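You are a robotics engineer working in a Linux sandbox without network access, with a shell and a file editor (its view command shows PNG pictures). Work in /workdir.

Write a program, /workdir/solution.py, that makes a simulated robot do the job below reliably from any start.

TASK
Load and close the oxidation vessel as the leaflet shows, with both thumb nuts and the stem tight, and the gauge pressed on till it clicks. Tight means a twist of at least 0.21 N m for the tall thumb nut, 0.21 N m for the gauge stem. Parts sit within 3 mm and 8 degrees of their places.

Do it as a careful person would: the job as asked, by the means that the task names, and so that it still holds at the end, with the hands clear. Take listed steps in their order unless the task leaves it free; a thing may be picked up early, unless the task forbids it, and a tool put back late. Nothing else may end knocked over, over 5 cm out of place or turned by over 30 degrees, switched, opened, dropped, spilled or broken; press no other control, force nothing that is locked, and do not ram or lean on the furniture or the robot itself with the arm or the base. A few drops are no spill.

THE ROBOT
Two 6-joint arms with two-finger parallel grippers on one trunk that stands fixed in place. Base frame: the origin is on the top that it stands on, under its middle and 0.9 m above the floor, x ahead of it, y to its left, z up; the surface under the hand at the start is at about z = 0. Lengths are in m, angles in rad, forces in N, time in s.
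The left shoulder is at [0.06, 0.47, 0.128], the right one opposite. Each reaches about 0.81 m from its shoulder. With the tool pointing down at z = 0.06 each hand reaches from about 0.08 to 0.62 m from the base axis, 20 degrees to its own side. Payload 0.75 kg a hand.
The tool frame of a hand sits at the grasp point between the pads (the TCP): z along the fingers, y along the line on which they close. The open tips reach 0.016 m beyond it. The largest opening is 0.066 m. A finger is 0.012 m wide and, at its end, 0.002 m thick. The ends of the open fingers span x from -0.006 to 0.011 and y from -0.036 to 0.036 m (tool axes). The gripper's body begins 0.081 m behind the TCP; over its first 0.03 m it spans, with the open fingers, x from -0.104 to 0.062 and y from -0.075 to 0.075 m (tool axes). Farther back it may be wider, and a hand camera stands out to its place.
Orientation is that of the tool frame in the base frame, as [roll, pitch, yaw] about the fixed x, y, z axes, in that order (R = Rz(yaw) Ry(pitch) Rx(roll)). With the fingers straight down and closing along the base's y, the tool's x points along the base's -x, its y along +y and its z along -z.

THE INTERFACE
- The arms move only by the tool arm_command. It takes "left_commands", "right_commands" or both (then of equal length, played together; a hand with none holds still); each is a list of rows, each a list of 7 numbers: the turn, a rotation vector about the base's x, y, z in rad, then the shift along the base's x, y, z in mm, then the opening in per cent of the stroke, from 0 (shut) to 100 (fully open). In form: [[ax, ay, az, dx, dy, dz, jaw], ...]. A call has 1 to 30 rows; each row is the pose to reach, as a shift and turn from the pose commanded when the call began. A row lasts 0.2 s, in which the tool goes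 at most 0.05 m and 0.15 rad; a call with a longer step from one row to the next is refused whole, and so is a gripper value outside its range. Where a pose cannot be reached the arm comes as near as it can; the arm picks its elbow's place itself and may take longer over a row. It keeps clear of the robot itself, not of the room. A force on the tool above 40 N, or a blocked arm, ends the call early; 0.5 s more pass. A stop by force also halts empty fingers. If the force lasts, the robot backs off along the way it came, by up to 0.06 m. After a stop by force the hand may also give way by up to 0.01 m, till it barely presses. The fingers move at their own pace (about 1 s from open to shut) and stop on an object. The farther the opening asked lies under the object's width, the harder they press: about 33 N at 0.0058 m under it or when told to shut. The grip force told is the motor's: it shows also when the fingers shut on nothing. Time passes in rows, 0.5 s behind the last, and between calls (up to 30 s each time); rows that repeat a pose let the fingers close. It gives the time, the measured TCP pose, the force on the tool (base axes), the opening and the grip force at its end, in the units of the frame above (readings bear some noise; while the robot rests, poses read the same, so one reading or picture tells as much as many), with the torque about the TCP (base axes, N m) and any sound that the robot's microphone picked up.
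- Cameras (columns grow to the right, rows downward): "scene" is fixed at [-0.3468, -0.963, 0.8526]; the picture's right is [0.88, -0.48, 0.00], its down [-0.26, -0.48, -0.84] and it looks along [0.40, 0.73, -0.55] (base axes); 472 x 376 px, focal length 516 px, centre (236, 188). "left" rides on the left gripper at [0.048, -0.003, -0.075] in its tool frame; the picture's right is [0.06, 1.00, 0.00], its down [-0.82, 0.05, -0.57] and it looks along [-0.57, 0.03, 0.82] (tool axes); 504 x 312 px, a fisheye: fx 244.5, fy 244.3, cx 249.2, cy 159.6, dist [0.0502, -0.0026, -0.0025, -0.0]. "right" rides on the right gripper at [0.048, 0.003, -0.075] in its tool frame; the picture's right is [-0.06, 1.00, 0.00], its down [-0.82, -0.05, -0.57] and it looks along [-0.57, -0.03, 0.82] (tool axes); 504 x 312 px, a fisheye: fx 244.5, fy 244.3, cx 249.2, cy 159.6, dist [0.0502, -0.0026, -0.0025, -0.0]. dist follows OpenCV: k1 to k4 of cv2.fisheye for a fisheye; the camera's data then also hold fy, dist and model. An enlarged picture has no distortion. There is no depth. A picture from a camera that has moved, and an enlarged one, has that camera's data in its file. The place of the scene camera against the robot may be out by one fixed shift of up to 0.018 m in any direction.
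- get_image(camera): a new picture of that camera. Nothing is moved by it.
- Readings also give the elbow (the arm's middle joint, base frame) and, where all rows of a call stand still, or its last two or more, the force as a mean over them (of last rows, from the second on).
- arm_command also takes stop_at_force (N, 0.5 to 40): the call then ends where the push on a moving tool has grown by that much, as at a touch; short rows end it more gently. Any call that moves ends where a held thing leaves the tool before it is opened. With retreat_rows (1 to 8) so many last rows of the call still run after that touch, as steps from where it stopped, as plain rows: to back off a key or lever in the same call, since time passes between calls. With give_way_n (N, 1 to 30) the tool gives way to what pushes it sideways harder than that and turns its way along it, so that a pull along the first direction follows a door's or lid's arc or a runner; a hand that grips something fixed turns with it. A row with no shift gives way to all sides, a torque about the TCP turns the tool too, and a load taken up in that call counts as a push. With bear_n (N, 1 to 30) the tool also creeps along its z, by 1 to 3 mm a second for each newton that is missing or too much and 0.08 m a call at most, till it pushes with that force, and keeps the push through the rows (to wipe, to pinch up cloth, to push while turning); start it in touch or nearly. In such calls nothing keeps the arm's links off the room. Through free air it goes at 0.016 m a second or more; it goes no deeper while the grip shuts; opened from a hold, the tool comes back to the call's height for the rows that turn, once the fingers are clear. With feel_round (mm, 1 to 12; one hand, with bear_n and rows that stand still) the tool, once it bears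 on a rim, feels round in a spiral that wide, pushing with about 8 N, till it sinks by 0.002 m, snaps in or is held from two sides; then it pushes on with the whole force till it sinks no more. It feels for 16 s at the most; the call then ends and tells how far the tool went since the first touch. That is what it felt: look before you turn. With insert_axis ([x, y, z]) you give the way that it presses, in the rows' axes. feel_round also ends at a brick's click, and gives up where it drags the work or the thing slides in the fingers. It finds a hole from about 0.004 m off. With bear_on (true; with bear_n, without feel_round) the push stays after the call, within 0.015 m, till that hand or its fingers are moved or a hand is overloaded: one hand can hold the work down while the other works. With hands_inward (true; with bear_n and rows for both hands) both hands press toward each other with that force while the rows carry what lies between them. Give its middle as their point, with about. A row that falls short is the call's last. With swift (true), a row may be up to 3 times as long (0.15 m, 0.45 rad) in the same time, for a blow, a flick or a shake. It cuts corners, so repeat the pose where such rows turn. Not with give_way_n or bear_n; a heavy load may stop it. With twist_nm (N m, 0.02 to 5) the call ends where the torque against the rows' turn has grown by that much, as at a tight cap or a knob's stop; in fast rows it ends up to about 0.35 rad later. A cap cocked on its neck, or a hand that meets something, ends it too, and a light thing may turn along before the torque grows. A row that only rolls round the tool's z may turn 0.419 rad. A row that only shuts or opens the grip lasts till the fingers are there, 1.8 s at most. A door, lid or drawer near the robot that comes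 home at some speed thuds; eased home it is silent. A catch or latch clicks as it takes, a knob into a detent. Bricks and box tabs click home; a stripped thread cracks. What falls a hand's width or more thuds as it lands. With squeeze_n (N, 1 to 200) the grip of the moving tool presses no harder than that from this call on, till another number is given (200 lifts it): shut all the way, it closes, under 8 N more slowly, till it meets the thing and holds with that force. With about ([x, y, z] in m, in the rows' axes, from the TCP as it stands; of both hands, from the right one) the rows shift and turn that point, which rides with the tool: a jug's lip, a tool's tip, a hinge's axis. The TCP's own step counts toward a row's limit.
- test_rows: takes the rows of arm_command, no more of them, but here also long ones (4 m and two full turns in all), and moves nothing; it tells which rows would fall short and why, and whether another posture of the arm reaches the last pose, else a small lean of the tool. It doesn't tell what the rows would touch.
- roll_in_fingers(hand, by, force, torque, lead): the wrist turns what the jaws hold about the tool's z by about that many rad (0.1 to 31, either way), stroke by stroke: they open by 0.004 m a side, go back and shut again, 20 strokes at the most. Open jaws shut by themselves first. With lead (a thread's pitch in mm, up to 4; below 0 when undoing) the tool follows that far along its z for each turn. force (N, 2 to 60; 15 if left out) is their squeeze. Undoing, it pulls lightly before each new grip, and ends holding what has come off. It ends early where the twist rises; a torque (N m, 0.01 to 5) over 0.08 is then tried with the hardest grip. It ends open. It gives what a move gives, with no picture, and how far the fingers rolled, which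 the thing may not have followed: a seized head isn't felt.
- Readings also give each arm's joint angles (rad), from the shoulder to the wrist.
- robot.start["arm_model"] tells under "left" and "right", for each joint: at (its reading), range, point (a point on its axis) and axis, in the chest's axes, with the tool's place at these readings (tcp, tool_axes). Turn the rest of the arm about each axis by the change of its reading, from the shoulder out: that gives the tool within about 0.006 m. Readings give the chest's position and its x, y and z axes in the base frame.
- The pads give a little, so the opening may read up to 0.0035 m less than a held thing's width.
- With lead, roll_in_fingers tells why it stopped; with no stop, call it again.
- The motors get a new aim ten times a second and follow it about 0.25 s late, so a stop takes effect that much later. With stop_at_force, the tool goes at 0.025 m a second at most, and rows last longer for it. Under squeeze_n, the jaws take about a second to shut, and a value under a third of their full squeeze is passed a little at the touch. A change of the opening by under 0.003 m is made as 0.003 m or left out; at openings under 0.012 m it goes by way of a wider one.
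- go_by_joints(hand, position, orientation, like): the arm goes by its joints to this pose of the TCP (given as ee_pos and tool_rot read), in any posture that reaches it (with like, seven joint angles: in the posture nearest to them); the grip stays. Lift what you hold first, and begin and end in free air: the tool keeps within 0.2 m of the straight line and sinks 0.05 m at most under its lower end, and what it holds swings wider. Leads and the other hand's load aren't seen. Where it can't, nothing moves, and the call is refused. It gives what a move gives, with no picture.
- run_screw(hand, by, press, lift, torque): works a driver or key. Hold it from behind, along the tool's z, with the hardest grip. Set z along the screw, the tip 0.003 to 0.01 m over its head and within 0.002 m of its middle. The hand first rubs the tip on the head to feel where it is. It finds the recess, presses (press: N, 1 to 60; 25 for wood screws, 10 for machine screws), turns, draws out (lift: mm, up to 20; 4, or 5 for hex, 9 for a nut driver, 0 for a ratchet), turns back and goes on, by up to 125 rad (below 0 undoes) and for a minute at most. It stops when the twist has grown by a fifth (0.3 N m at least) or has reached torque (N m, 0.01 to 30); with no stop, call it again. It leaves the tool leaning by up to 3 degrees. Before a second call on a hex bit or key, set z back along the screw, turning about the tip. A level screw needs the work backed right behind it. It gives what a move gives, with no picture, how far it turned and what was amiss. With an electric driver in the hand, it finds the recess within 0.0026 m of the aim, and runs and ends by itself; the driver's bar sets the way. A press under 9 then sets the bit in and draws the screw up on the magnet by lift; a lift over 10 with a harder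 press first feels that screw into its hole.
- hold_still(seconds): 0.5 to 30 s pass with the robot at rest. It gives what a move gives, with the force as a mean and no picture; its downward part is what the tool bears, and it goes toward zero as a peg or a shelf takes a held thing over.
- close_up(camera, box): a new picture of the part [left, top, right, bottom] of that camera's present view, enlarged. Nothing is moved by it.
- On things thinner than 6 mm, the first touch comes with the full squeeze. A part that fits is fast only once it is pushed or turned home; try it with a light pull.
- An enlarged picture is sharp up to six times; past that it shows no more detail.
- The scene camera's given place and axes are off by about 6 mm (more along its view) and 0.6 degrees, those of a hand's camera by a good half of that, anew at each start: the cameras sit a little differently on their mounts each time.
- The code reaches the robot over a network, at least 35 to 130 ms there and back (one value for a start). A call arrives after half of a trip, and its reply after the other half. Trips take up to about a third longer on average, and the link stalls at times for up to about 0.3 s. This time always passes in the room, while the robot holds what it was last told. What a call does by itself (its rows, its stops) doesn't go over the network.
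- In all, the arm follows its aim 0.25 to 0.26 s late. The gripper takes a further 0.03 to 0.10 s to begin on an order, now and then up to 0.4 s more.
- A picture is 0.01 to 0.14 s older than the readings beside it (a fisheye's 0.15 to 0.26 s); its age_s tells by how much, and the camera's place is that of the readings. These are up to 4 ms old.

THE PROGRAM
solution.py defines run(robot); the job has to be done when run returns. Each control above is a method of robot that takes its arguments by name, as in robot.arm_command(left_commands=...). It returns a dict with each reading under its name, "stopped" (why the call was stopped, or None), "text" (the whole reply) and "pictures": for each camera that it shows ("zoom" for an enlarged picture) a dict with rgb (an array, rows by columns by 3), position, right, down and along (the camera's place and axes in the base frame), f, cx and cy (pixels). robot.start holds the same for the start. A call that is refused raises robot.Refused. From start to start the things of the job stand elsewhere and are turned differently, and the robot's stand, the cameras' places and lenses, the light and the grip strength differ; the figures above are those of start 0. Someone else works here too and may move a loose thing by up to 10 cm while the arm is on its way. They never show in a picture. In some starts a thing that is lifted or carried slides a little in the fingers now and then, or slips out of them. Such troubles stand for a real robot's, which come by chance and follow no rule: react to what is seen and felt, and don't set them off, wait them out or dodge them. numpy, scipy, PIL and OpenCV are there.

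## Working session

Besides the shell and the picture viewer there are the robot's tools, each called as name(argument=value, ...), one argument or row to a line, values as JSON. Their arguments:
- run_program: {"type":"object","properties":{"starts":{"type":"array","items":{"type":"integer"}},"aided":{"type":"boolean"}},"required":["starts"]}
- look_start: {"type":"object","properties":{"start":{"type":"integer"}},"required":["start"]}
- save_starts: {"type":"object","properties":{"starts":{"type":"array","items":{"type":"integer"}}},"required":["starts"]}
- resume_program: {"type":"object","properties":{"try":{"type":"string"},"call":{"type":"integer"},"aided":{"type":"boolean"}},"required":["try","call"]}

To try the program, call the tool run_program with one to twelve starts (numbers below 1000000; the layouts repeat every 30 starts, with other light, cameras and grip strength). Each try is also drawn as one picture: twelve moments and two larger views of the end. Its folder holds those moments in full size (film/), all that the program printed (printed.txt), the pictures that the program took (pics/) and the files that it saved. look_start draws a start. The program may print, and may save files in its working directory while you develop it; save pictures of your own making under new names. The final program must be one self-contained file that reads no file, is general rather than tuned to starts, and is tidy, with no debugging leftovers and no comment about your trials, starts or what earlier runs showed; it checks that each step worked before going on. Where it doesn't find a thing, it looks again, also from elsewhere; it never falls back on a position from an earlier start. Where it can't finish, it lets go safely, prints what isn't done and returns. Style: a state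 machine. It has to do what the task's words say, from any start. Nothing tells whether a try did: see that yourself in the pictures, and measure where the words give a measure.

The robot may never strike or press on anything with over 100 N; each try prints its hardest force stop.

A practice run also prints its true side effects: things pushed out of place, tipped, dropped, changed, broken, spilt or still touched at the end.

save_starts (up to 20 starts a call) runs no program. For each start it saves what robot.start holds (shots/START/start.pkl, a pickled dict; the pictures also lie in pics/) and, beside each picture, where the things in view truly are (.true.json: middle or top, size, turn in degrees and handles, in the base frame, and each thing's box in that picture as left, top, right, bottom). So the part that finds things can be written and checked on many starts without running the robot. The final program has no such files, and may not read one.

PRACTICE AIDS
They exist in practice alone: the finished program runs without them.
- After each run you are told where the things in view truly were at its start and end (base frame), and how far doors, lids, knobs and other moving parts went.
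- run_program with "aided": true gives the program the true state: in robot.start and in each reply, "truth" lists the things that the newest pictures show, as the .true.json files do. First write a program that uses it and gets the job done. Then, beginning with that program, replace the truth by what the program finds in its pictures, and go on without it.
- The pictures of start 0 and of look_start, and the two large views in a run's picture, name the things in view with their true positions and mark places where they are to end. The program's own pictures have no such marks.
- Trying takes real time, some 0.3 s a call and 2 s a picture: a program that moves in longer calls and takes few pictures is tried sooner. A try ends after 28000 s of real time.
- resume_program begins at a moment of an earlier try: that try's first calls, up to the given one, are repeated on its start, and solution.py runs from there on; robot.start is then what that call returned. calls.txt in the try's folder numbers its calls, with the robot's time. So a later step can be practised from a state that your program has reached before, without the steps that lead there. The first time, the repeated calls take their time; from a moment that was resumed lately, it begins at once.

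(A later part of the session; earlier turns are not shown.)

```bash
cd /workdir && wc -l src/* && cat src/80_job.py
```

```text
   100 src/00_head.py
   130 src/10_shape.py
   238 src/20_vision.py
   263 src/30_arm.py
   133 src/40_room.py
   102 src/45_parts.py
    23 src/50_survey.py
   112 src/55_find.py
   191 src/60_scene.py
   186 src/70_plan.py
   476 src/80_job.py
  1954 total
# --------------------------------------------------------------------- job

SURVEY = {"left": [(0.28, 0.14), (0.08, 0.17), (0.16, 0.38), (0.33, 0.42), (0.5, 0.38), (0.46, 0.15)],
          "right": [(0.48, -0.29), (0.3, -0.3), (0.12, -0.29), (0.08, -0.06), (0.28, -0.04), (0.46, -0.06)]}
STROKE = 2.6
TIGHT = 0.21
TWIST_DOUBT = 0.08
MOST_FAILURES = 9


class Job:
    """The state machine. Each state is a method that returns the next state; any trouble leads to recover."""

    def __init__(self, robot):
        self.refused = robot.Refused
        self.sounds, self.sweeps = [], 0
        self.arms = [Arm(robot, side, self.sounds) for side in SURVEY]
        self.scene = Scene(self.arms)
        self.arm = self.part = self.move = self.rest = self.shots = self.base = self.before = None
        self.lead = np.zeros(3)
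        self.state = self.survey

    def run(self):
        while self.state:
            try:
                following = self.state()
            except (Trouble, self.refused) as trouble:
                print("%s: %s" % (self.state.__name__, trouble))
                following = {self.recover: self.give_up, self.give_up: self.clear_hands,
                             self.clear_hands: self.report}.get(self.state, self.recover)
            self.before, self.state = self.state, following

    # ---- helpers

    def use(self, arm):
        """Makes this the working arm and takes the other one out of the way."""
        for other in self.arms:
            if other is not arm and self.arm in (None, other):
                self.scene.park(other)
        self.arm = arm

    def look_down(self, point, distances):
        self.use(min(self.arms, key=lambda arm: np.linalg.norm(arm.links.shoulder - point) - 0.12 * (arm is self.arm)))
        self.scene.look_down(self.arm, point, distances)

    def sweep(self):
        """Pictures of the whole table from above, each time from other places."""
        shots, shift = [], 0.05 * bool(self.sweeps) * turn(2.4 * self.sweeps * UP)[:, 0]
        self.sweeps += 1
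        for arm in self.arms:
            self.use(arm)
            for x, y in SURVEY[arm.side]:
                self.scene.look_down(arm, shift + [x, y, 0], (0.42, 0.48, 0.55))
                shots.append((arm, arm.snap(WIDE)))
        return shots

    def holding(self):
        width = self.move.hold.width
        return max(0.6 * width - MM, width - 5.5 * MM) < self.arm.opening < width + 5 * MM

    def need_hold(self):
        if not self.holding():
            raise Trouble("the %s is not in the hand" % self.part.name)

    @property
    def clicked(self):
        """Whether the gauge has been heard to snap on, and not to come off since."""
        heard = " ".join(self.sounds)
        return max(heard.rfind("snap"), heard.rfind("click")) > heard.rfind("pop")

    @property
    def held(self):
        return self.arm.pose @ self.part.in_hand

    @property
    def load(self):
        return self.part.in_hand.at(self.part.shape.skin())

    def look_at_held(self):
        self.need_hold()
        self.scene.sight_held(self.arm, self.part, self.arm.look(self.arm.pose.at(self.load)))

    def miss(self, height, doubt):
        """Looks how far the held part is from a place so high over its seat."""
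        self.need_hold()
        self.base = self.scene.sight_both(self.arm, self.part, doubt)
        return self.part.seat(self.base, height).p - self.held.p

    def let_go(self, pose):
        """Opens the fingers and draws them clear of the part, which stays at that pose."""
        arm, part = self.arm, self.part
        tool = arm.pose
        tall = max((tool.at(TIP) - (tool @ self.move.hold.inverse()).at(part.shape.skin())) @ tool.axis)
        arm.open_to(self.move.hold.loose, squeeze_n=200)
        part.in_hand, part.pose, part.last_seen = None, pose, pose
        arm.back_off(max(tall, 0) + 0.025)
        arm.open_to(0.066)

    def stroke(self, angle, squeeze, step, **options):
        """Turns the part on its thread by up to that angle. At the wrist's end the fingers go back for a new grip."""
        arm, part = self.arm, self.part
        if arm.q[5] > STROKE - 0.1:
            arm.open_to(self.move.hold.width + 0.009)
            arm.spin(-STROKE - arm.q[5])
            height = part.kind.thread * max(part.turns_left - 0.8, 0) / part.kind.turns
            level = (self.scene.as_seen(part.seat(height=height)) @ self.move.hold).p[2]
            arm.push((level - arm.pose.p[2]) * UP, rest=0)
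            arm.open_to(0, squeeze_n=squeeze)
            self.need_hold()
        part.turns_left -= arm.spin(min(angle, STROKE - arm.q[5], 29 * step), step, **options) / (2 * np.pi)
        log("stroke", part.turns_left, arm.twist, arm.pose.p * 1000, arm.opening, arm.reply[arm.side + "_wrist_force"], [t[3] for t in tz(part.name)])
        self.need_hold()

    def verdict(self, found):
        """Whether the part is on its seat and whether it is home there, by its fit against the seat."""
        part, aside, above = self.part, np.linalg.norm(found.pose.p[:2]), found.pose.p[2]
        seated = aside < 4 * MM and above < 4 * MM + part.kind.thread and found.pose.lean < 0.13
        if part.name == "ring":
            return aside < 8 * MM and above < 0.025, seated and found.quality > 0.65 - 0.07 * len(part.failures)
        if part.name == "head":
            return seated and abs(found.pose.yaw) < 0.15, True
        if part.kind.thread:
            return (seated and part.turns_left < part.kind.turns,
                    not part.passes_left and (not part.turns_left or above < 2 * MM))
        return seated, part.name != "gauge" or self.clicked

    # ---- getting to know the table

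    def survey(self):
        self.scene = Scene(self.arms)
        self.shots = self.sweep()
        for arm in self.arms:
            arm.errors = np.zeros(9)
            arm.find_camera([shot for its, shot in self.shots if its is arm])
        self.scene.find_vessel(self.shots)
        return self.calibrate

    def calibrate(self):
        """Each arm looks at the vessel in postures that differ as much as they can."""
        scene = self.scene
        for arm in self.arms[::-1]:
            self.use(arm)
            point = scene.vessel.pose.p * [1, 1, 0] + 0.06 * UP
            poses = [pose for distance in (0.33, 0.39, 0.46) for pose, slant in scene.outlooks(arm, point, distance)
                     if slant < 0.75]
            angles = np.array([arm.joints(pose) for pose in poses]) * [2, 2, 2, 2, 2, 1]
            chosen, seen = [np.linalg.norm(angles - angles.mean(0), axis=1).argmin()], 0
            while len(chosen) < 9:
                chosen.append(np.linalg.norm(angles[:, None] - angles[chosen], axis=2).min(1).argmax())
            for k in chosen[:1] + sorted(chosen[1:6], key=lambda k: angles[k, 5]) + chosen[6:]:
                if seen < 6:
                    scene.go(arm, poses[k])
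                    box = arm.box_round(scene.vessel.skin, 0.03 if seen else 0.055)
                    seen += scene.sight_vessel(arm, arm.snap(box), 1)
            if seen < 3:
                raise Trouble("the %s camera does not find the vessel" % arm.side)
        return self.take_stock

    def take_stock(self):
        """Finds the leaflet and the parts. Of two like parts, the left one gets the left stud."""
        scene = self.scene
        scene.leaflet = find_leaflet([arm.view(shot) for arm, shot in self.shots], scene.vessel.pose)
        scene.locate(scene.parts, self.shots)
        for a, b in itertools.pairwise(scene.parts):
            if a.name == b.name and a.pose and b.pose and (a.middle - b.middle)[1] * (a.seat().p - b.seat().p)[1] < 0:
                a.aside, b.aside = b.aside, a.aside
        self.shots, scene.seen = None, scene.vessel.pose
        return self.choose

    # ---- one part after the other

    def choose(self):
        """Picks the next step of the leaflet. Both nuts are run down first, and then tightened by turns."""
        waiting = [part for part in self.scene.parts if not part.seated][:1]
        loose = [part for part in self.scene.parts[::-1] if part.seated and part.passes_left]
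        if loose and not any(part.name == "nut" for part in waiting):
            self.part = max(loose, key=lambda part: (part.passes_left, part.turns_left > 0.8))
        elif waiting:
            self.part = waiting[0]
        else:
            return self.clear_hands
        if len(self.part.failures) + self.part.rests / 2 > MOST_FAILURES:
            return self.give_up
        return self.plan if self.part.pose else self.find

    def find(self):
        """Looks for a part that is not where it was: round its last place, all over the table, and on its seat.

        Each search that fails makes the next one wider.
        """
        scene, part, shots = self.scene, self.part, []
        for k in range(5) if part.last_seen else ():
            shift = (0.12 + 0.08 * (part.searches % 3)) * bool(k) * turn((k * np.pi / 2 + part.searches) * UP)[:, 0]
            with contextlib.suppress(Trouble):
                self.look_down(part.last_seen.p * [1, 1, 0] + shift, (0.36, 0.42, 0.5))
                shots.append((self.arm, self.arm.snap(WIDE)))
                scene.locate([part], shots, fallen=True, surer=0.13)
            if part.pose:
                return self.examine
        scene.locate([part], shots + self.sweep(), fallen=bool(shots or part.failures))
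        part.searches += not part.pose
        return self.examine if part.pose else self.revisit

    def examine(self):
        """Takes a closer look at how a part lies."""
        self.look_down(self.part.middle, (0.19, 0.23, 0.28, 0.34, 0.42))
        self.scene.sight(self.arm, self.part, 0.01)
        return self.plan

    def plan(self):
        part = self.part
        move = Planner(self.scene, part, self.arm).next_move()
        if move.score <= 0:
            part.pose = part.pose if part.seated else None
            raise Trouble("no arm can take the %s to its place" % part.name)
        self.move, self.scene.seen = move, self.scene.vessel.pose
        self.use(move.arm)
        return self.reach

    def reach(self):
        """Brings the open fingers round the part, looking again at each stage."""
        arm, part, hold, scene = self.arm, self.part, self.move.hold, self.scene
        planned = part.pose
        tool = planned @ hold
        near = 0.006 + max((tool.at(TIP) - part.skin) @ tool.axis) + part.kind.drop * part.seated

        def goal(doubt):
            seen = scene.sight(arm, part, doubt)
            if part.name == "head" or seen.lean > 0.5:
                return seen @ hold
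            rise = part.kind.wall * tool.R[:, 1] @ seen.axis
            return Pose(seen.at(hold.centre) - tool.R @ hold.local(hold.centre), tool.R).up(rise)

        arm.open_to(hold.opening)
        scene.go(arm, arm.nearest(tool.moved(-(near + 0.035) * tool.axis)), exact=True)
        place = goal(0.01)
        if (np.linalg.norm(place.p - tool.p) > 0.025 or np.linalg.norm(place.R - tool.R) > 0.5
                or part.pose.axis @ planned.axis < 0.87 or part.on_rib(planned) != part.on_rib(part.pose)):
            return self.plan
        for _ in range(3):
            arm.approach(place.moved(-near * place.axis), 1.1 * MM, 3)
            place = goal(2.5 * MM)
            miss = arm.pose.local(place.p)
            log("grasp miss", miss * 1000, near)
            if np.hypot(*miss[:2]) < 1.6 * MM:
                break
        arm.aim = arm.q
        flat = part.kind.flat and not part.seated and not part.on_rib(part.pose)
        for _ in range(3):
            if np.hypot(*miss[:2]) > 5 * MM:
                break
            arm.move(arm.pose.moved((miss[2] - 0.5 * MM) * arm.pose.axis), 0.05, rest=1)
            before, miss = miss, arm.pose.local(goal(1.5 * MM).p)
            log("grasp depth", miss * 1000)
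            if (-(2 if part.kind.flat else 4.5) * MM < miss[2] < (3 if flat else 1.5) * MM
                    or miss[2] > max(0.75 * before[2], 5 * MM)):
                break
        if np.linalg.norm(miss) > 5 * MM:
            raise Trouble("the fingers do not get round the %s" % part.name)
        if flat:
            arm.push(-0.003 * UP)
        return self.lift if not part.seated else self.tighten if part.kind.thread else self.press

    def lift(self):
        arm, part, hold = self.arm, self.part, self.move.hold
        arm.open_to(0, squeeze_n=part.kind.squeeze)
        log("closed", arm.opening, arm.reply[arm.side + "_grip_force"])
        if part.kind.flat and arm.opening > hold.width + 2.5 * MM:
            arm.open_to(hold.opening)
            arm.back_off(2 * MM, UP)
            arm.open_to(0)
        self.need_hold()
        part.in_hand = arm.pose.inverse() @ part.pose
        part.in_hand.p[1] += part.kind.wall - part.in_hand.at(hold.centre)[1]
        part.pose = None
        arm.back_off(0.04, UP)
        self.look_at_held()
        part.turns_left = part.kind.turns
        log("held", arm.opening, part.in_hand.at(hold.centre) * 1000, np.degrees(turn_vector(part.in_hand.R @ hold.R)))
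        self.rest, self.lead = self.move.rest, np.zeros(3)
        return self.set_down if self.rest else self.carry

    def set_down(self):
        """Stands or lays the part on the table, so that it can be taken anew in a better hold."""
        arm, part, rest = self.arm, self.part, self.rest
        ignore = self.scene.boards * part.on_rib(rest)
        self.scene.go(arm, arm.nearest(rest.up(0.025) @ part.in_hand.inverse()), self.load, ignore, 0.15, exact=True)
        for _ in range(2):
            self.look_at_held()
            level = swing(self.held.axis, rest.axis)
            log("setting", self.held.p, np.degrees(np.linalg.norm(turn_vector(level))))
            goal = arm.nearest(Pose(rest.p + 0.014 * UP, level @ self.held.R) @ part.in_hand.inverse())
            if (np.linalg.norm(turn_vector(level)) < (0.07 if rest.lean > 0.5 else 0.02)
                    or self.scene.clearance(arm, goal, arm.opening, None, ignore) < 0):
                break
            arm.approach(goal, 4 * MM)
        arm.push((rest.at(part.shape.skin())[:, 2].min() - arm.pose.at(self.load)[:, 2].min() - 0.007) * UP)
        log("set", self.held.p, np.degrees(self.held.lean))
        part.rests += 1
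        self.let_go(Pose([*self.held.p[:2], rest.p[2]], rest.R))
        return self.choose

    def carry(self):
        arm, part = self.arm, self.part
        seat = Planner(self.scene, part, arm).placing(arm, self.move.hold, part.in_hand).rest
        if seat is None:
            raise Trouble("the %s cannot be seated as it is held" % part.name)
        over = arm.nearest(seat.up(part.kind.hover) @ part.in_hand.inverse())
        self.scene.go(arm, over, self.load, speed=0.15, exact=True)
        self.scene.seen = self.scene.vessel.pose
        return self.align

    def align(self):
        """Brings the part right over its entry, by what the camera sees of both."""
        arm, part = self.arm, self.part
        height = part.kind.entry - part.kind.seat + 0.005
        for k in range(6):
            miss, held = self.miss(height, 1.5 * MM if k else 4.5 * MM) + self.lead, self.held
            R = swing(held.axis, UP) @ held.R
            if part.name == "head":
                R = turn(UP * wrap(part.seat(self.base).yaw - Pose(R=R).yaw, np.pi)) @ R
            askew = turn_vector(R @ held.R.T) * [1, 1, 2.5]
            log("miss", miss * 1000, np.degrees(askew))
            if k == 5 or k and (np.linalg.norm(miss * [1, 1, 0.1]) < (0.5 + 0.1 * k) * MM
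                                and np.linalg.norm(askew) < 0.02 + 0.005 * k):
                return self.insert
            arm.approach(Pose(held.p + miss, R) @ part.in_hand.inverse(), (0.55 if k else 0.9) * MM, 4, part.in_hand.p)

    def insert(self):
        """Lowers the part, first just into its entry and then all the way.

        If it hangs, the next try aims off by a share of this one's miss.
        """
        arm, part, kind = self.arm, self.part, self.part.kind
        deeper = max(self.move.hold.at(TIP)[2] - part.in_hand.local(TIP)[2], 0)
        entry, lowest = kind.entry - kind.seat, kind.drop + kind.thread + deeper * bool(kind.drop)
        above = self.held.p[2] - part.seat(self.base).p[2]
        arm.aim = arm.q
        for height in [entry - 0.009, lowest] if entry > lowest + 0.016 else [lowest]:
            for _ in range(1 if kind.flat else 2):
                arm.push(-(above - height + (0.004 if height == kind.thread else 0)) * UP)
                miss = self.miss(0, 2 * MM)
                before, above = above, -miss[2]
                log("lowered", (self.held.p - part.seat(self.base).p) * 1000, "wanted", height * 1000, np.degrees(self.held.lean), arm.reply[arm.side + "_wrist_force"])
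                if above < height + 0.003 or above > (before + height) / 2:
                    break
            if above > height + (4.5 if not kind.flat else 3 if self.held.lean < 0.1 else 2) * MM:
                self.lead = np.clip(self.lead + miss * [1, 1, 0] / 3, -MM, MM)
                raise Trouble("the %s does not go in" % part.name)
        return self.screw if kind.thread else self.release

    def screw(self):
        """Runs a nut or the stem down its thread with a light grip, till it is nearly home."""
        part = self.part
        part.in_hand, part.pose, part.seated = None, part.seat(), True
        while part.turns_left > 0.15:
            self.stroke(2 * np.pi * (part.turns_left - 0.1), 12, 0.4, twist_nm=0.15)
            if self.arm.reply["stopped"]:
                break
        return self.release

    def tighten(self):
        """Turns on in small steps with the hardest grip, till three of the last few have met a high twist.

        One is enough where the fingers begin to roll off the part.
        """
        arm, part, highs, places = self.arm, self.part, [], []
        arm.open_to(0, squeeze_n=200)
        grip, rolling = arm.opening, False
        while sum(highs[-7:]) < (1 if rolling else 3):
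            if part.turns_left < -3:
                part.seated, part.pose, part.turns_left = False, part.seat(height=part.kind.thread), 0
                raise Trouble("the %s does not come tight" % part.name)
            self.stroke(max(0.15, 2 * np.pi * (part.turns_left - 0.15)), 200, 0.08)
            highs.append(arm.twist > TIGHT + TWIST_DOUBT)
            places = places[-2:] + [arm.pose.p[:2]]
            rolling = arm.opening < grip - 1.5 * MM or np.linalg.norm(places[-1] - places[0]) > 3 * MM
        part.turns_left *= part.turns_left > 0.8
        part.passes_left -= 1
        return self.release

    def press(self):
        """Presses with the finger tips: the seal ring down onto the rim, the gauge till it clicks."""
        arm, part = self.arm, self.part
        for force in part.kind.forces:
            if not (part.name == "gauge" and self.clicked):
                arm.bear(force, 12)
                log("PRESS", force, arm.reply[arm.side + "_wrist_force"], arm.pose.p * 1000, tz(part.name))
        arm.back_off(0.007, UP)
        arm.open_to(0.066)
        arm.back_off(0.033, UP)
        part.passes_left = 0
        return self.check

    def release(self):
        self.let_go(self.part.seat())
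        return self.check

    def check(self):
        """Looks whether the part is on its seat, and whether it is home there. A doubt gets a second look."""
        scene, part = self.scene, self.part
        view = scene.inspect(self.arm, part, 3 * MM)
        found = scene.off_seat(view, part)
        seated, home = self.verdict(found) if found else (False, False)
        if not seated and self.before != self.revisit:
            return self.revisit
        part.seated, part.pose = seated, found and part.seat() @ found.pose
        if not seated:
            raise Trouble("the %s is not on its seat" % part.name)
        if part.name == "ring":
            low_side = unit(part.pose.axis * [1, 1, 0]) * np.clip(part.pose.lean - 0.3, 0, 0.2) * 0.012
            part.pose = upright(part.seat().p + low_side, np.arctan2(-part.pose.axis[0], part.pose.axis[1]))
            for other in (other for other in scene.parts[::-1] if other.name in ("spring", "cover") and other.seated):
                if scene.off_seat(view, other):
                    break
                other.seated, other.pose = False, None
        else:
            part.pose = part.seat()
        if not home and not part.passes_left:
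            part.passes_left = 1
            raise Trouble("the %s is not home" % part.name)
        part.passes_left *= not home
        return self.choose

    def revisit(self):
        """Brings a camera straight over the part's seat."""
        self.look_down(self.part.seat().p, (0.2, 0.25, 0.3))
        self.scene.seen = self.scene.vessel.pose
        return self.check

    # ---- endings

    def recover(self):
        """Gets the hand out of trouble. A part that keeps failing as it is held is put back and taken anew."""
        arm, part = self.arm, self.part
        if part is None:
            return self.survey if self.sweeps < 3 else self.give_up
        part.failures.append((arm, arm.aimed))
        if len(part.failures) > MOST_FAILURES + 3:
            return self.give_up
        if part.in_hand and self.holding():
            arm.back_off(0.03, UP)
        if part.in_hand and self.holding():
            put_back = len(part.failures) % 3 == 0 or len(part.failures) > MOST_FAILURES
            self.rest = part.last_seen if put_back else self.move.rest
            return self.set_down if self.rest else self.carry
        if part.in_hand:
            part.last_seen, part.in_hand = self.held, None
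        if self.before in (self.find, self.examine, self.plan, self.check, self.revisit):
            return self.choose
        arm.open_to(self.move.hold.loose, squeeze_n=200)
        if arm.pose.p[2] < 0.25:
            arm.back_off(0.05)
        arm.open_to(0.066)
        over_seat = np.linalg.norm((arm.pose.at(TIP) - part.seat().p)[:2]) < 0.04
        return self.check if over_seat and (part.seated or not part.pose) else self.choose

    def give_up(self):
        """Lowers what the hand still holds till it rests, and lets go."""
        if self.part and self.part.in_hand and self.holding():
            self.arm.push(-self.arm.pose.at(self.load)[:, 2].min() * UP, stop_at_force=10)
            self.let_go(self.held)
        return self.clear_hands

    def clear_hands(self):
        for arm in self.arms:
            self.scene.park(arm)
        return self.report

    def report(self):
        undone = [part.name for part in self.scene.parts if not part.seated or part.passes_left]
        print("Not done: " + ", ".join(undone) if undone else "The vessel is loaded and closed.")


def run(robot):
    Job(robot).run()
```

```bash
cd /workdir && cat src/70_plan.py && cat src/45_parts.py
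```

```text
# ---------------------------------------------------------------- planning

Move = collections.namedtuple("Move", "score arm hold rest", defaults=(0.0, None, None, None))
TILTS = np.radians([0, -15, 15, -30, -45])


def best(moves):
    return max(moves, key=lambda move: move.score, default=Move())


def both_ways(*degrees):
    return sorted({sign * np.radians(angle) for angle in degrees for sign in (1, -1)})


def chain(*eases):
    return 0.7 * min(eases) + 0.3 * np.mean(eases) if min(eases) > 0 else 0.0


class Planner:
    """Plans the next move of one part: an arm, a hold and, unless it goes to its seat, a rest on the table."""

    def __init__(self, scene, part, busy):
        self.scene, self.part, self.kind, self.busy = scene, part, part.kind, busy
        self.eared = part.name == "head"
        self.standing = functools.cache(self.standing)

    def ease(self, arm, tool, opening, ignore, back):
        """How well a pose and the way into it suit the arm; at zero or below they do not."""
        poses = [tool.moved(back * t) for t in (0, 0.3, 1)]
        if not all(arm.reaches(pose) for pose in poses):
            return -1.0
        gap = min(self.scene.clearance(arm, pose, min(opening, 0.066), None, ignore) for pose in poses)
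        q = arm.joints(tool)
        free = 0.4 + min(np.min([q - LOWEST, HIGHEST - q]), 0.6)
        failed = sum(its is arm and np.linalg.norm(pose.p - tool.p) < 0.06 and np.linalg.norm(pose.R - tool.R) < 0.6
                     for its, pose in self.part.failures)
        return min(gap / 0.012, 1.0) * free * min(q[2] / 0.7, 1.0) * 0.5 ** failed if gap > 0 else gap

    def on_table(self, arm, pose, hold):
        tool, ignore = pose @ hold, [self.part] + self.scene.boards * self.part.on_rib(pose)
        return self.ease(arm, tool, hold.opening, ignore, -0.06 * tool.axis)

    def yaws(self, pose, grip, tilt):
        """The yaws of the holds that suit the part as it rests, each with its merit; the plainest comes first."""
        if 0.5 < pose.lean < 2.8:
            low, fingers = pose.R.T @ -UP, Hold(self.kind, grip, 0, tilt).axis
            level = np.arctan2(low[1], low[0]) - np.arctan2(fingers[1], fingers[0])
            return [(level + roll, 1 - 0.8 * abs(roll)) for roll in (0, 0.3, -0.3, 0.55, -0.55)]
        if self.eared:
            middle, aside, steps = np.pi / 2, 0.45, (0, 1, -1, 2, -2, 3, -3)
        elif self.part.on_rib(pose):
            middle, aside, steps = self.part.rib_heading - pose.yaw, 0.22, (0, 1, -1)
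        else:
            return [(k * np.pi / 12, 1) for k in range(24)]
        return [(middle + flip + k * aside, 1 - 0.1 * abs(k)) for k in steps for flip in (0, np.pi)]

    def spans(self, hold):
        """Whether the fingers stay clear of the part but for where they grip it."""
        fingers = hold.at(np.vstack(finger_points(hold.width + 2 * MM, np.arange(15.5, -30, -3))))
        return self.kind.wall or hold.grip in self.kind.ends or self.part.shape.distance(fingers).min() > -1.5 * MM

    def takes(self, pose, tilts, grips, count=None):
        """The ways to take the part from that pose; of a round part, the easiest for each arm, grip and tilt."""
        for arm, grip, tilt in itertools.product(self.scene.arms, grips, tilts):
            holds = [(merit, Hold(self.kind, grip, yaw, tilt)) for yaw, merit in self.yaws(pose, grip, tilt)[:count]]
            moves = [Move(merit * self.on_table(arm, pose, hold), arm, hold) for merit, hold in holds if self.spans(hold)]
            yield from (move for move in (moves if self.eared else [best(moves)]) if move.score > 0)

    def placing(self, arm, hold, in_hand=None):
        """The best way to put the part in: its seat, turned about its axis."""
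        part, kind, moves = self.part, self.kind, []
        ignore = [part, part.base]
        if part.name in ("liner", "coil", "cover", "spring", "ring"):
            ignore += [self.scene.vessel] + [other for other in self.scene.parts if other.seated]
        count = 2 if self.eared or part.name == "ring" and part.seated else 24
        for k in range(count):
            seat = (part.pose if part.seated else part.seat()).moved(0, UP * 2 * np.pi * k / count)
            tool = seat @ (in_hand.inverse() if in_hand else hold)
            ease = self.ease(arm, tool.up(kind.drop + 0.004), hold.width + 0.01, ignore,
                             (kind.entry - kind.seat - kind.drop + 0.002) * UP)
            if kind.thread:
                ease *= 1 - 0.15 * (arm.joints(tool)[5] + 2.3)
            moves.append(Move(ease, arm, hold, seat))
        return best(moves)

    def seating(self, pose):
        """The best way to take the part from that pose straight to its seat; the camera must see past it."""
        found, grip = Move(), self.kind.grips[-1 if self.kind.flat and not self.part.on_rib(pose) else 0]
        for tilt in [0] if self.kind.thread else TILTS:
            if found.score < 0.5:
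                found = best([found] + [
                    Move(chain(take, self.placing(arm, hold).score) * (1 - 0.45 * abs(tilt)) * self.liking(arm), arm, hold)
                    for take, arm, hold, _ in self.takes(pose, [tilt], [grip], 6 if self.eared else None)])
        return found

    def liking(self, arm):
        return 1.0 if arm is self.busy else 0.93

    def spots(self):
        """Free places on the table, the handiest first. Each failure widens the choice."""
        scene, part, spots = self.scene, self.part, []
        grid = np.array(list(itertools.product(np.arange(0.14, 0.5, 0.025), np.arange(-0.3, 0.34, 0.025), [0])))
        grid[:, 1] += scene.vessel.pose.p[1]
        gap = self.room_at(grid)
        able = [arm for arm in scene.arms if self.placing(arm, Hold(self.kind, self.kind.grips[0], np.pi / 2, 0)).score > 0]
        reach = np.min([np.linalg.norm((grid - arm.links.shoulder)[:, :2], axis=1) for arm in able or scene.arms], 0)
        handy = (6 * np.minimum(gap, 0.085) - 0.9 * np.linalg.norm(grid - part.middle, axis=1)
                 - 8 * np.maximum(abs(reach - 0.39) - 0.12, 0))
        for k in np.argsort(-handy):
            if (len(spots) < 16 + 8 * len(part.failures) and gap[k] > 0.025 + min(part.shape.radius, 0.035)
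                    and all(np.linalg.norm(grid[k] - spot) > 0.04 for spot in spots)):
                spots.append(grid[k])
        return spots

    def room_at(self, places):
        return np.min([self.scene.distance(places + height * UP, [self.part]) for height in (0.005, 0.04, 0.085)]
                      + [self.scene.beside_boards(places) + 0.01], 0)

    def stands(self):
        """Upright poses on the free spots from which the part can be seated, with their worth."""
        stands = []
        for rank, spot in enumerate(self.spots):
            poses = [upright(spot, k * np.pi / 6) for k in range(12)]
            worths = [self.room_at(pose.at(self.part.shape.skin()) * [1, 1, 0]).min() > 0.022 and self.seating(pose).score
                      for pose in poses[:6 if self.eared else 1]]
            stands += [(worth * (1 - 0.01 * rank), pose) for worth, pose in zip(itertools.cycle(worths), poses) if worth > 0]
        return stands

    def standing(self, arm, grip, yaw, tilt):
        """The best way to stand the part on a free spot, as a pose of the tool."""
        hold, found = Hold(self.kind, grip, yaw, tilt), Move()
        for worth, pose in self.stands:
            if chain(worth, 1) > found.score + 0.03:
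                found = best([found, Move(chain(worth, self.on_table(arm, pose, hold)), arm, hold, pose @ hold)])
        return found

    def righting(self, pose, count=None):
        """The best way to take the part from that pose and stand it on a free spot."""
        moves, tilts = [], both_ways(36, 44, 52, 60, 70) if pose.lean > 1 else both_ways(0, 20, 40)
        for take, arm, hold, _ in self.takes(pose, tilts, self.kind.grips, count):
            put = self.standing(arm, hold.grip, hold.heading * self.eared, hold.tilt)
            if put.score > 0:
                score = chain(take, put.score) * self.liking(arm) * (1 - 0.3 * abs(abs(hold.tilt) - pose.lean / 2))
                moves.append(Move(score, arm, hold, put.rest @ hold.inverse()))
        return best(moves)

    def relaying(self, pose):
        """The best way to lay the part down where and how it can be stood up next."""
        rests, found = [rest.moved(spot) for spot in self.spots for rest in self.kind.lying], Move()
        worth = functools.cache(lambda rest: self.righting(rest, 1).score)
        takes = [*self.takes(pose, both_ways(45, 60, 75, 90, 105, 120, 128, 135), self.kind.grips),
                 *self.takes(pose, both_ways(90), self.kind.ends)]
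        for take, arm, hold, _ in sorted(takes, key=lambda move: -move.score):
            level = Hold(self.kind, hold.grip, self.yaws(self.kind.lying[0], hold.grip, hold.tilt)[0][0], hold.tilt)
            merit = self.liking(arm) * (0.6 - 0.1 * abs(abs(hold.tilt) - pose.lean) - 0.1 * (hold.grip in self.kind.ends))
            for rest in rests:
                enough = (found.score + 0.03) / merit
                put = self.on_table(arm, rest, level) if chain(take, 1, 1) > enough else 0
                if chain(take, put, 1) > enough:
                    found = best([found, Move(merit * chain(take, put, worth(rest)), arm, hold, rest @ level @ hold.inverse())])
        return found

    def finishing(self):
        """The best way to get the fingers to the part on its seat, to tighten or to press it."""
        kind, moves = self.kind, []
        grip = kind.touch or kind.grips[0]
        for arm, tilt in itertools.product(self.scene.arms, TILTS if self.part.name == "gauge" else [0]):
            score, _, _, seat = self.placing(arm, Hold(kind, grip, 0, tilt))
            if score > 0:
                moves.append(Move(score * self.liking(arm) * (1 - 1.1 * abs(tilt)), arm,
                                  Hold(kind, grip, seat.yaw - self.part.pose.yaw, tilt, firm=True)))
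        return best(moves)

    def next_move(self):
        if self.part.seated:
            return self.finishing()
        pose = self.part.pose.up(max(self.scene.floor(self.part.middle[None])[0] - self.part.skin[:, 2].min(), 0))
        move = self.seating(pose)
        if move.score <= 0.3 * (self.part.rests == 0 and not self.kind.flat):
            other = self.righting(pose)
            if other.score < 0.4 and pose.lean > 0.5:
                other = best([other, self.relaying(pose)])
            move = other if 0.6 * other.score > move.score else move
        return move
# ------------------------------------------------------------------- parts

def resting(shape, degrees, headings=1, level=0):
    """Poses of a shape that leans so far, its middle over the origin and its lowest point at that level."""
    R = turn([0, np.radians(degrees), 0]) @ turn(np.pi / 2 * UP)
    lowest = ((shape.skin() - shape.middle) @ R[2]).min()
    return [upright((level * MM - lowest) * UP, 2 * np.pi * k / headings) @ Pose(-R @ shape.middle, R)
            for k in range(headings)]


class Kind:
    """A kind of part, and how it is found, held and seated. Lengths are given in millimetres.

    sure: the least score at which a search counts it as found.
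    grips: a width to span, its height on the part, and how far behind the finger tips it is held.
    The first grip is the one to seat it with. ends: a grip along its axis, for when it lies in a tight place.
    squeeze: in newtons. room: how much wider the fingers open.
    wall: a ring is held by its wall, so far from its middle.
    seat: the height of its bottom on its base. entry: the height at which it first meets it.
    over: it is carried to so far above its entry.
    drop: it is let go so far above its seat. thread: it is screwed down by so much, in so many turns.
    touch: a grip that only sets the finger tips on its top. forces: what they then press with, in newtons.
    ribs: the places along its board where a flat part may lie. Off them it takes its last grip.
    leans: the degrees by which it may lean when it does not stand. It can be laid down at the first.
    """

    def __init__(self, shape, sure, grips, squeeze, seat, entry, over=12, ends=(), room=16, wall=0, drop=0,
                 thread=0, turns=0, touch=None, forces=(), ribs=(), leans=()):
        self.shape, self.sure, self.grips, self.ends, self.squeeze = shape, sure, grips, ends, squeeze
        self.ribs, self.flat, self.turns, self.touch, self.forces = np.array(ribs) * MM, bool(ribs), turns, touch, forces
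        self.seat, self.entry, self.hover, self.room, self.wall, self.drop, self.thread = (
            np.array([seat, entry, entry - seat + over, room, wall, drop, thread]) * MM)
        self.standing = resting(shape, 0, 16 if shape is HEAD else 1, 16 * self.flat)[:8]
        self.lying = resting(shape, leans[0], 14) if leans else []
        self.fallen = [pose for lean in leans for pose in resting(shape, lean, 14 if lean < 180 else 1)]
        self.fallen += [resting(shape, 0, level=level)[0] for level in (0, 8) if ribs]
        self.hooked = resting(shape, 29, 10) + resting(shape, 43, 14) if ribs else []


# The most distinct come first: what has been found is left out of the search for the rest.
KINDS = {
    "coil": Kind(COIL, 0.42, [(37.6, 71, 4)], 6, seat=3, entry=84, drop=15, leans=[90]),
    "ring": Kind(RING, 0.42, [(5.7, 2, 1.5)], 12, seat=-13, entry=9,
                 over=20, room=12, wall=26.6, drop=21.5, touch=(51, 3, 0), forces=[5], ribs=[-60]),
    "cover": Kind(COVER, 0.42, [(15, 14, 3), (46, 6, 3)], 12, seat=80.8, entry=84, leans=[78, 64, 153, 180]),
    "gauge": Kind(GAUGE, 0.38, [(52, 29, 6)], 200, seat=50, entry=61,
                  touch=(0, 38.5, 0), forces=[16, 23, 30], leans=[90, 41, 180]),
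    "head": Kind(HEAD, 0.3, [(56, 26, 10)], 200, seat=92, entry=110, over=20, leans=[96]),
    "nut": Kind(NUT, 0.3, [(27.8, 34, 4)], 200, seat=102, entry=110, thread=7.3, turns=5.85,
                ends=[(40, 20, 3)], leans=[84, 60, 110, 180]),
    "stem": Kind(STEM, 0.3, [(27.6, 10, 4), (18.5, 54, 4)], 200, seat=42, entry=50, thread=6, turns=4,
                 ends=[(16, 8, -7)], leans=[95, 75, 115, 180]),
    "washer": Kind(WASHER, 0.45, [(20, 1, 3.5), (20, 1, 1)], 20, seat=100, entry=110, drop=3.5, ribs=[10, 60]),
    "gasket": Kind(GASKET, 0.27, [(24, 1, 3.5), (24, 1, 1)], 20, seat=40, entry=50, drop=3.5, ribs=[12]),
    "spring": Kind(SPRING, 0.3, [(22.4, 11, 4)], 6, seat=9, entry=17, leans=[90]),
    "liner": Kind(LINER, 0.22, [(46, 78, 6)], 12, seat=20, entry=88, leans=[90]),
}


class Hold(Pose):
    """The tool's pose in a part's frame.

    What is to be spun is held on the wrist's axis, all else mid-pad. Tilted finger tips work with their lower corner.
    """

    def __init__(self, kind, grip, yaw, tilt, firm=False):
        self.grip, self.heading, self.tilt = grip, yaw, tilt
        self.width, level, deep = np.array(grip) * MM
        self.centre, wall = level * UP, kind.wall
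        self.opening = self.loose = min(self.width + kind.room, 0.066)
        R = hand_turn(yaw, 0, tilt) if grip in kind.ends else hand_turn(yaw, tilt)
        pad = 1 * MM if kind.thread and not tilt and not firm else 3.5 * MM
        if grip == kind.touch:
            self.opening, wall, pad = self.width, 0, pad - 4.8 * MM * np.sign(tilt)
        elif deep < 2 * MM:
            pad -= 2.8 * MM * np.sign(tilt)
        if wall:
            self.loose = self.width + 4.5 * MM
        super().__init__(self.centre - R @ [pad, wall, 15.5 * MM - deep], R)


class Part(Thing):
    """A loose part. It goes on its base, so many millimetres along the line of the studs."""

    def __init__(self, name, base, aside=0):
        super().__init__(name, KINDS[name].shape)
        self.kind, self.base, self.aside = KINDS[name], base, aside * MM
        self.last_seen = None
        self.rib_heading = None
        self.in_hand = None
        self.turns_left = self.kind.turns
        self.passes_left = 2 if self.kind.thread else int(name == "gauge")
        self.failures = []
        self.rests = self.searches = 0

    def on_rib(self, pose):
        return self.rib_heading is not None and bool(RIB_LEVEL < pose.p[2] < 2 * RIB_LEVEL)

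    def seat(self, base=None, height=0.0):
        """Its place on its base, which may be given another pose than the believed one."""
        base = base or (self.base.pose if self.base.seated else self.base.seat())
        return base @ Pose([self.aside, 0, self.kind.seat + height])
```

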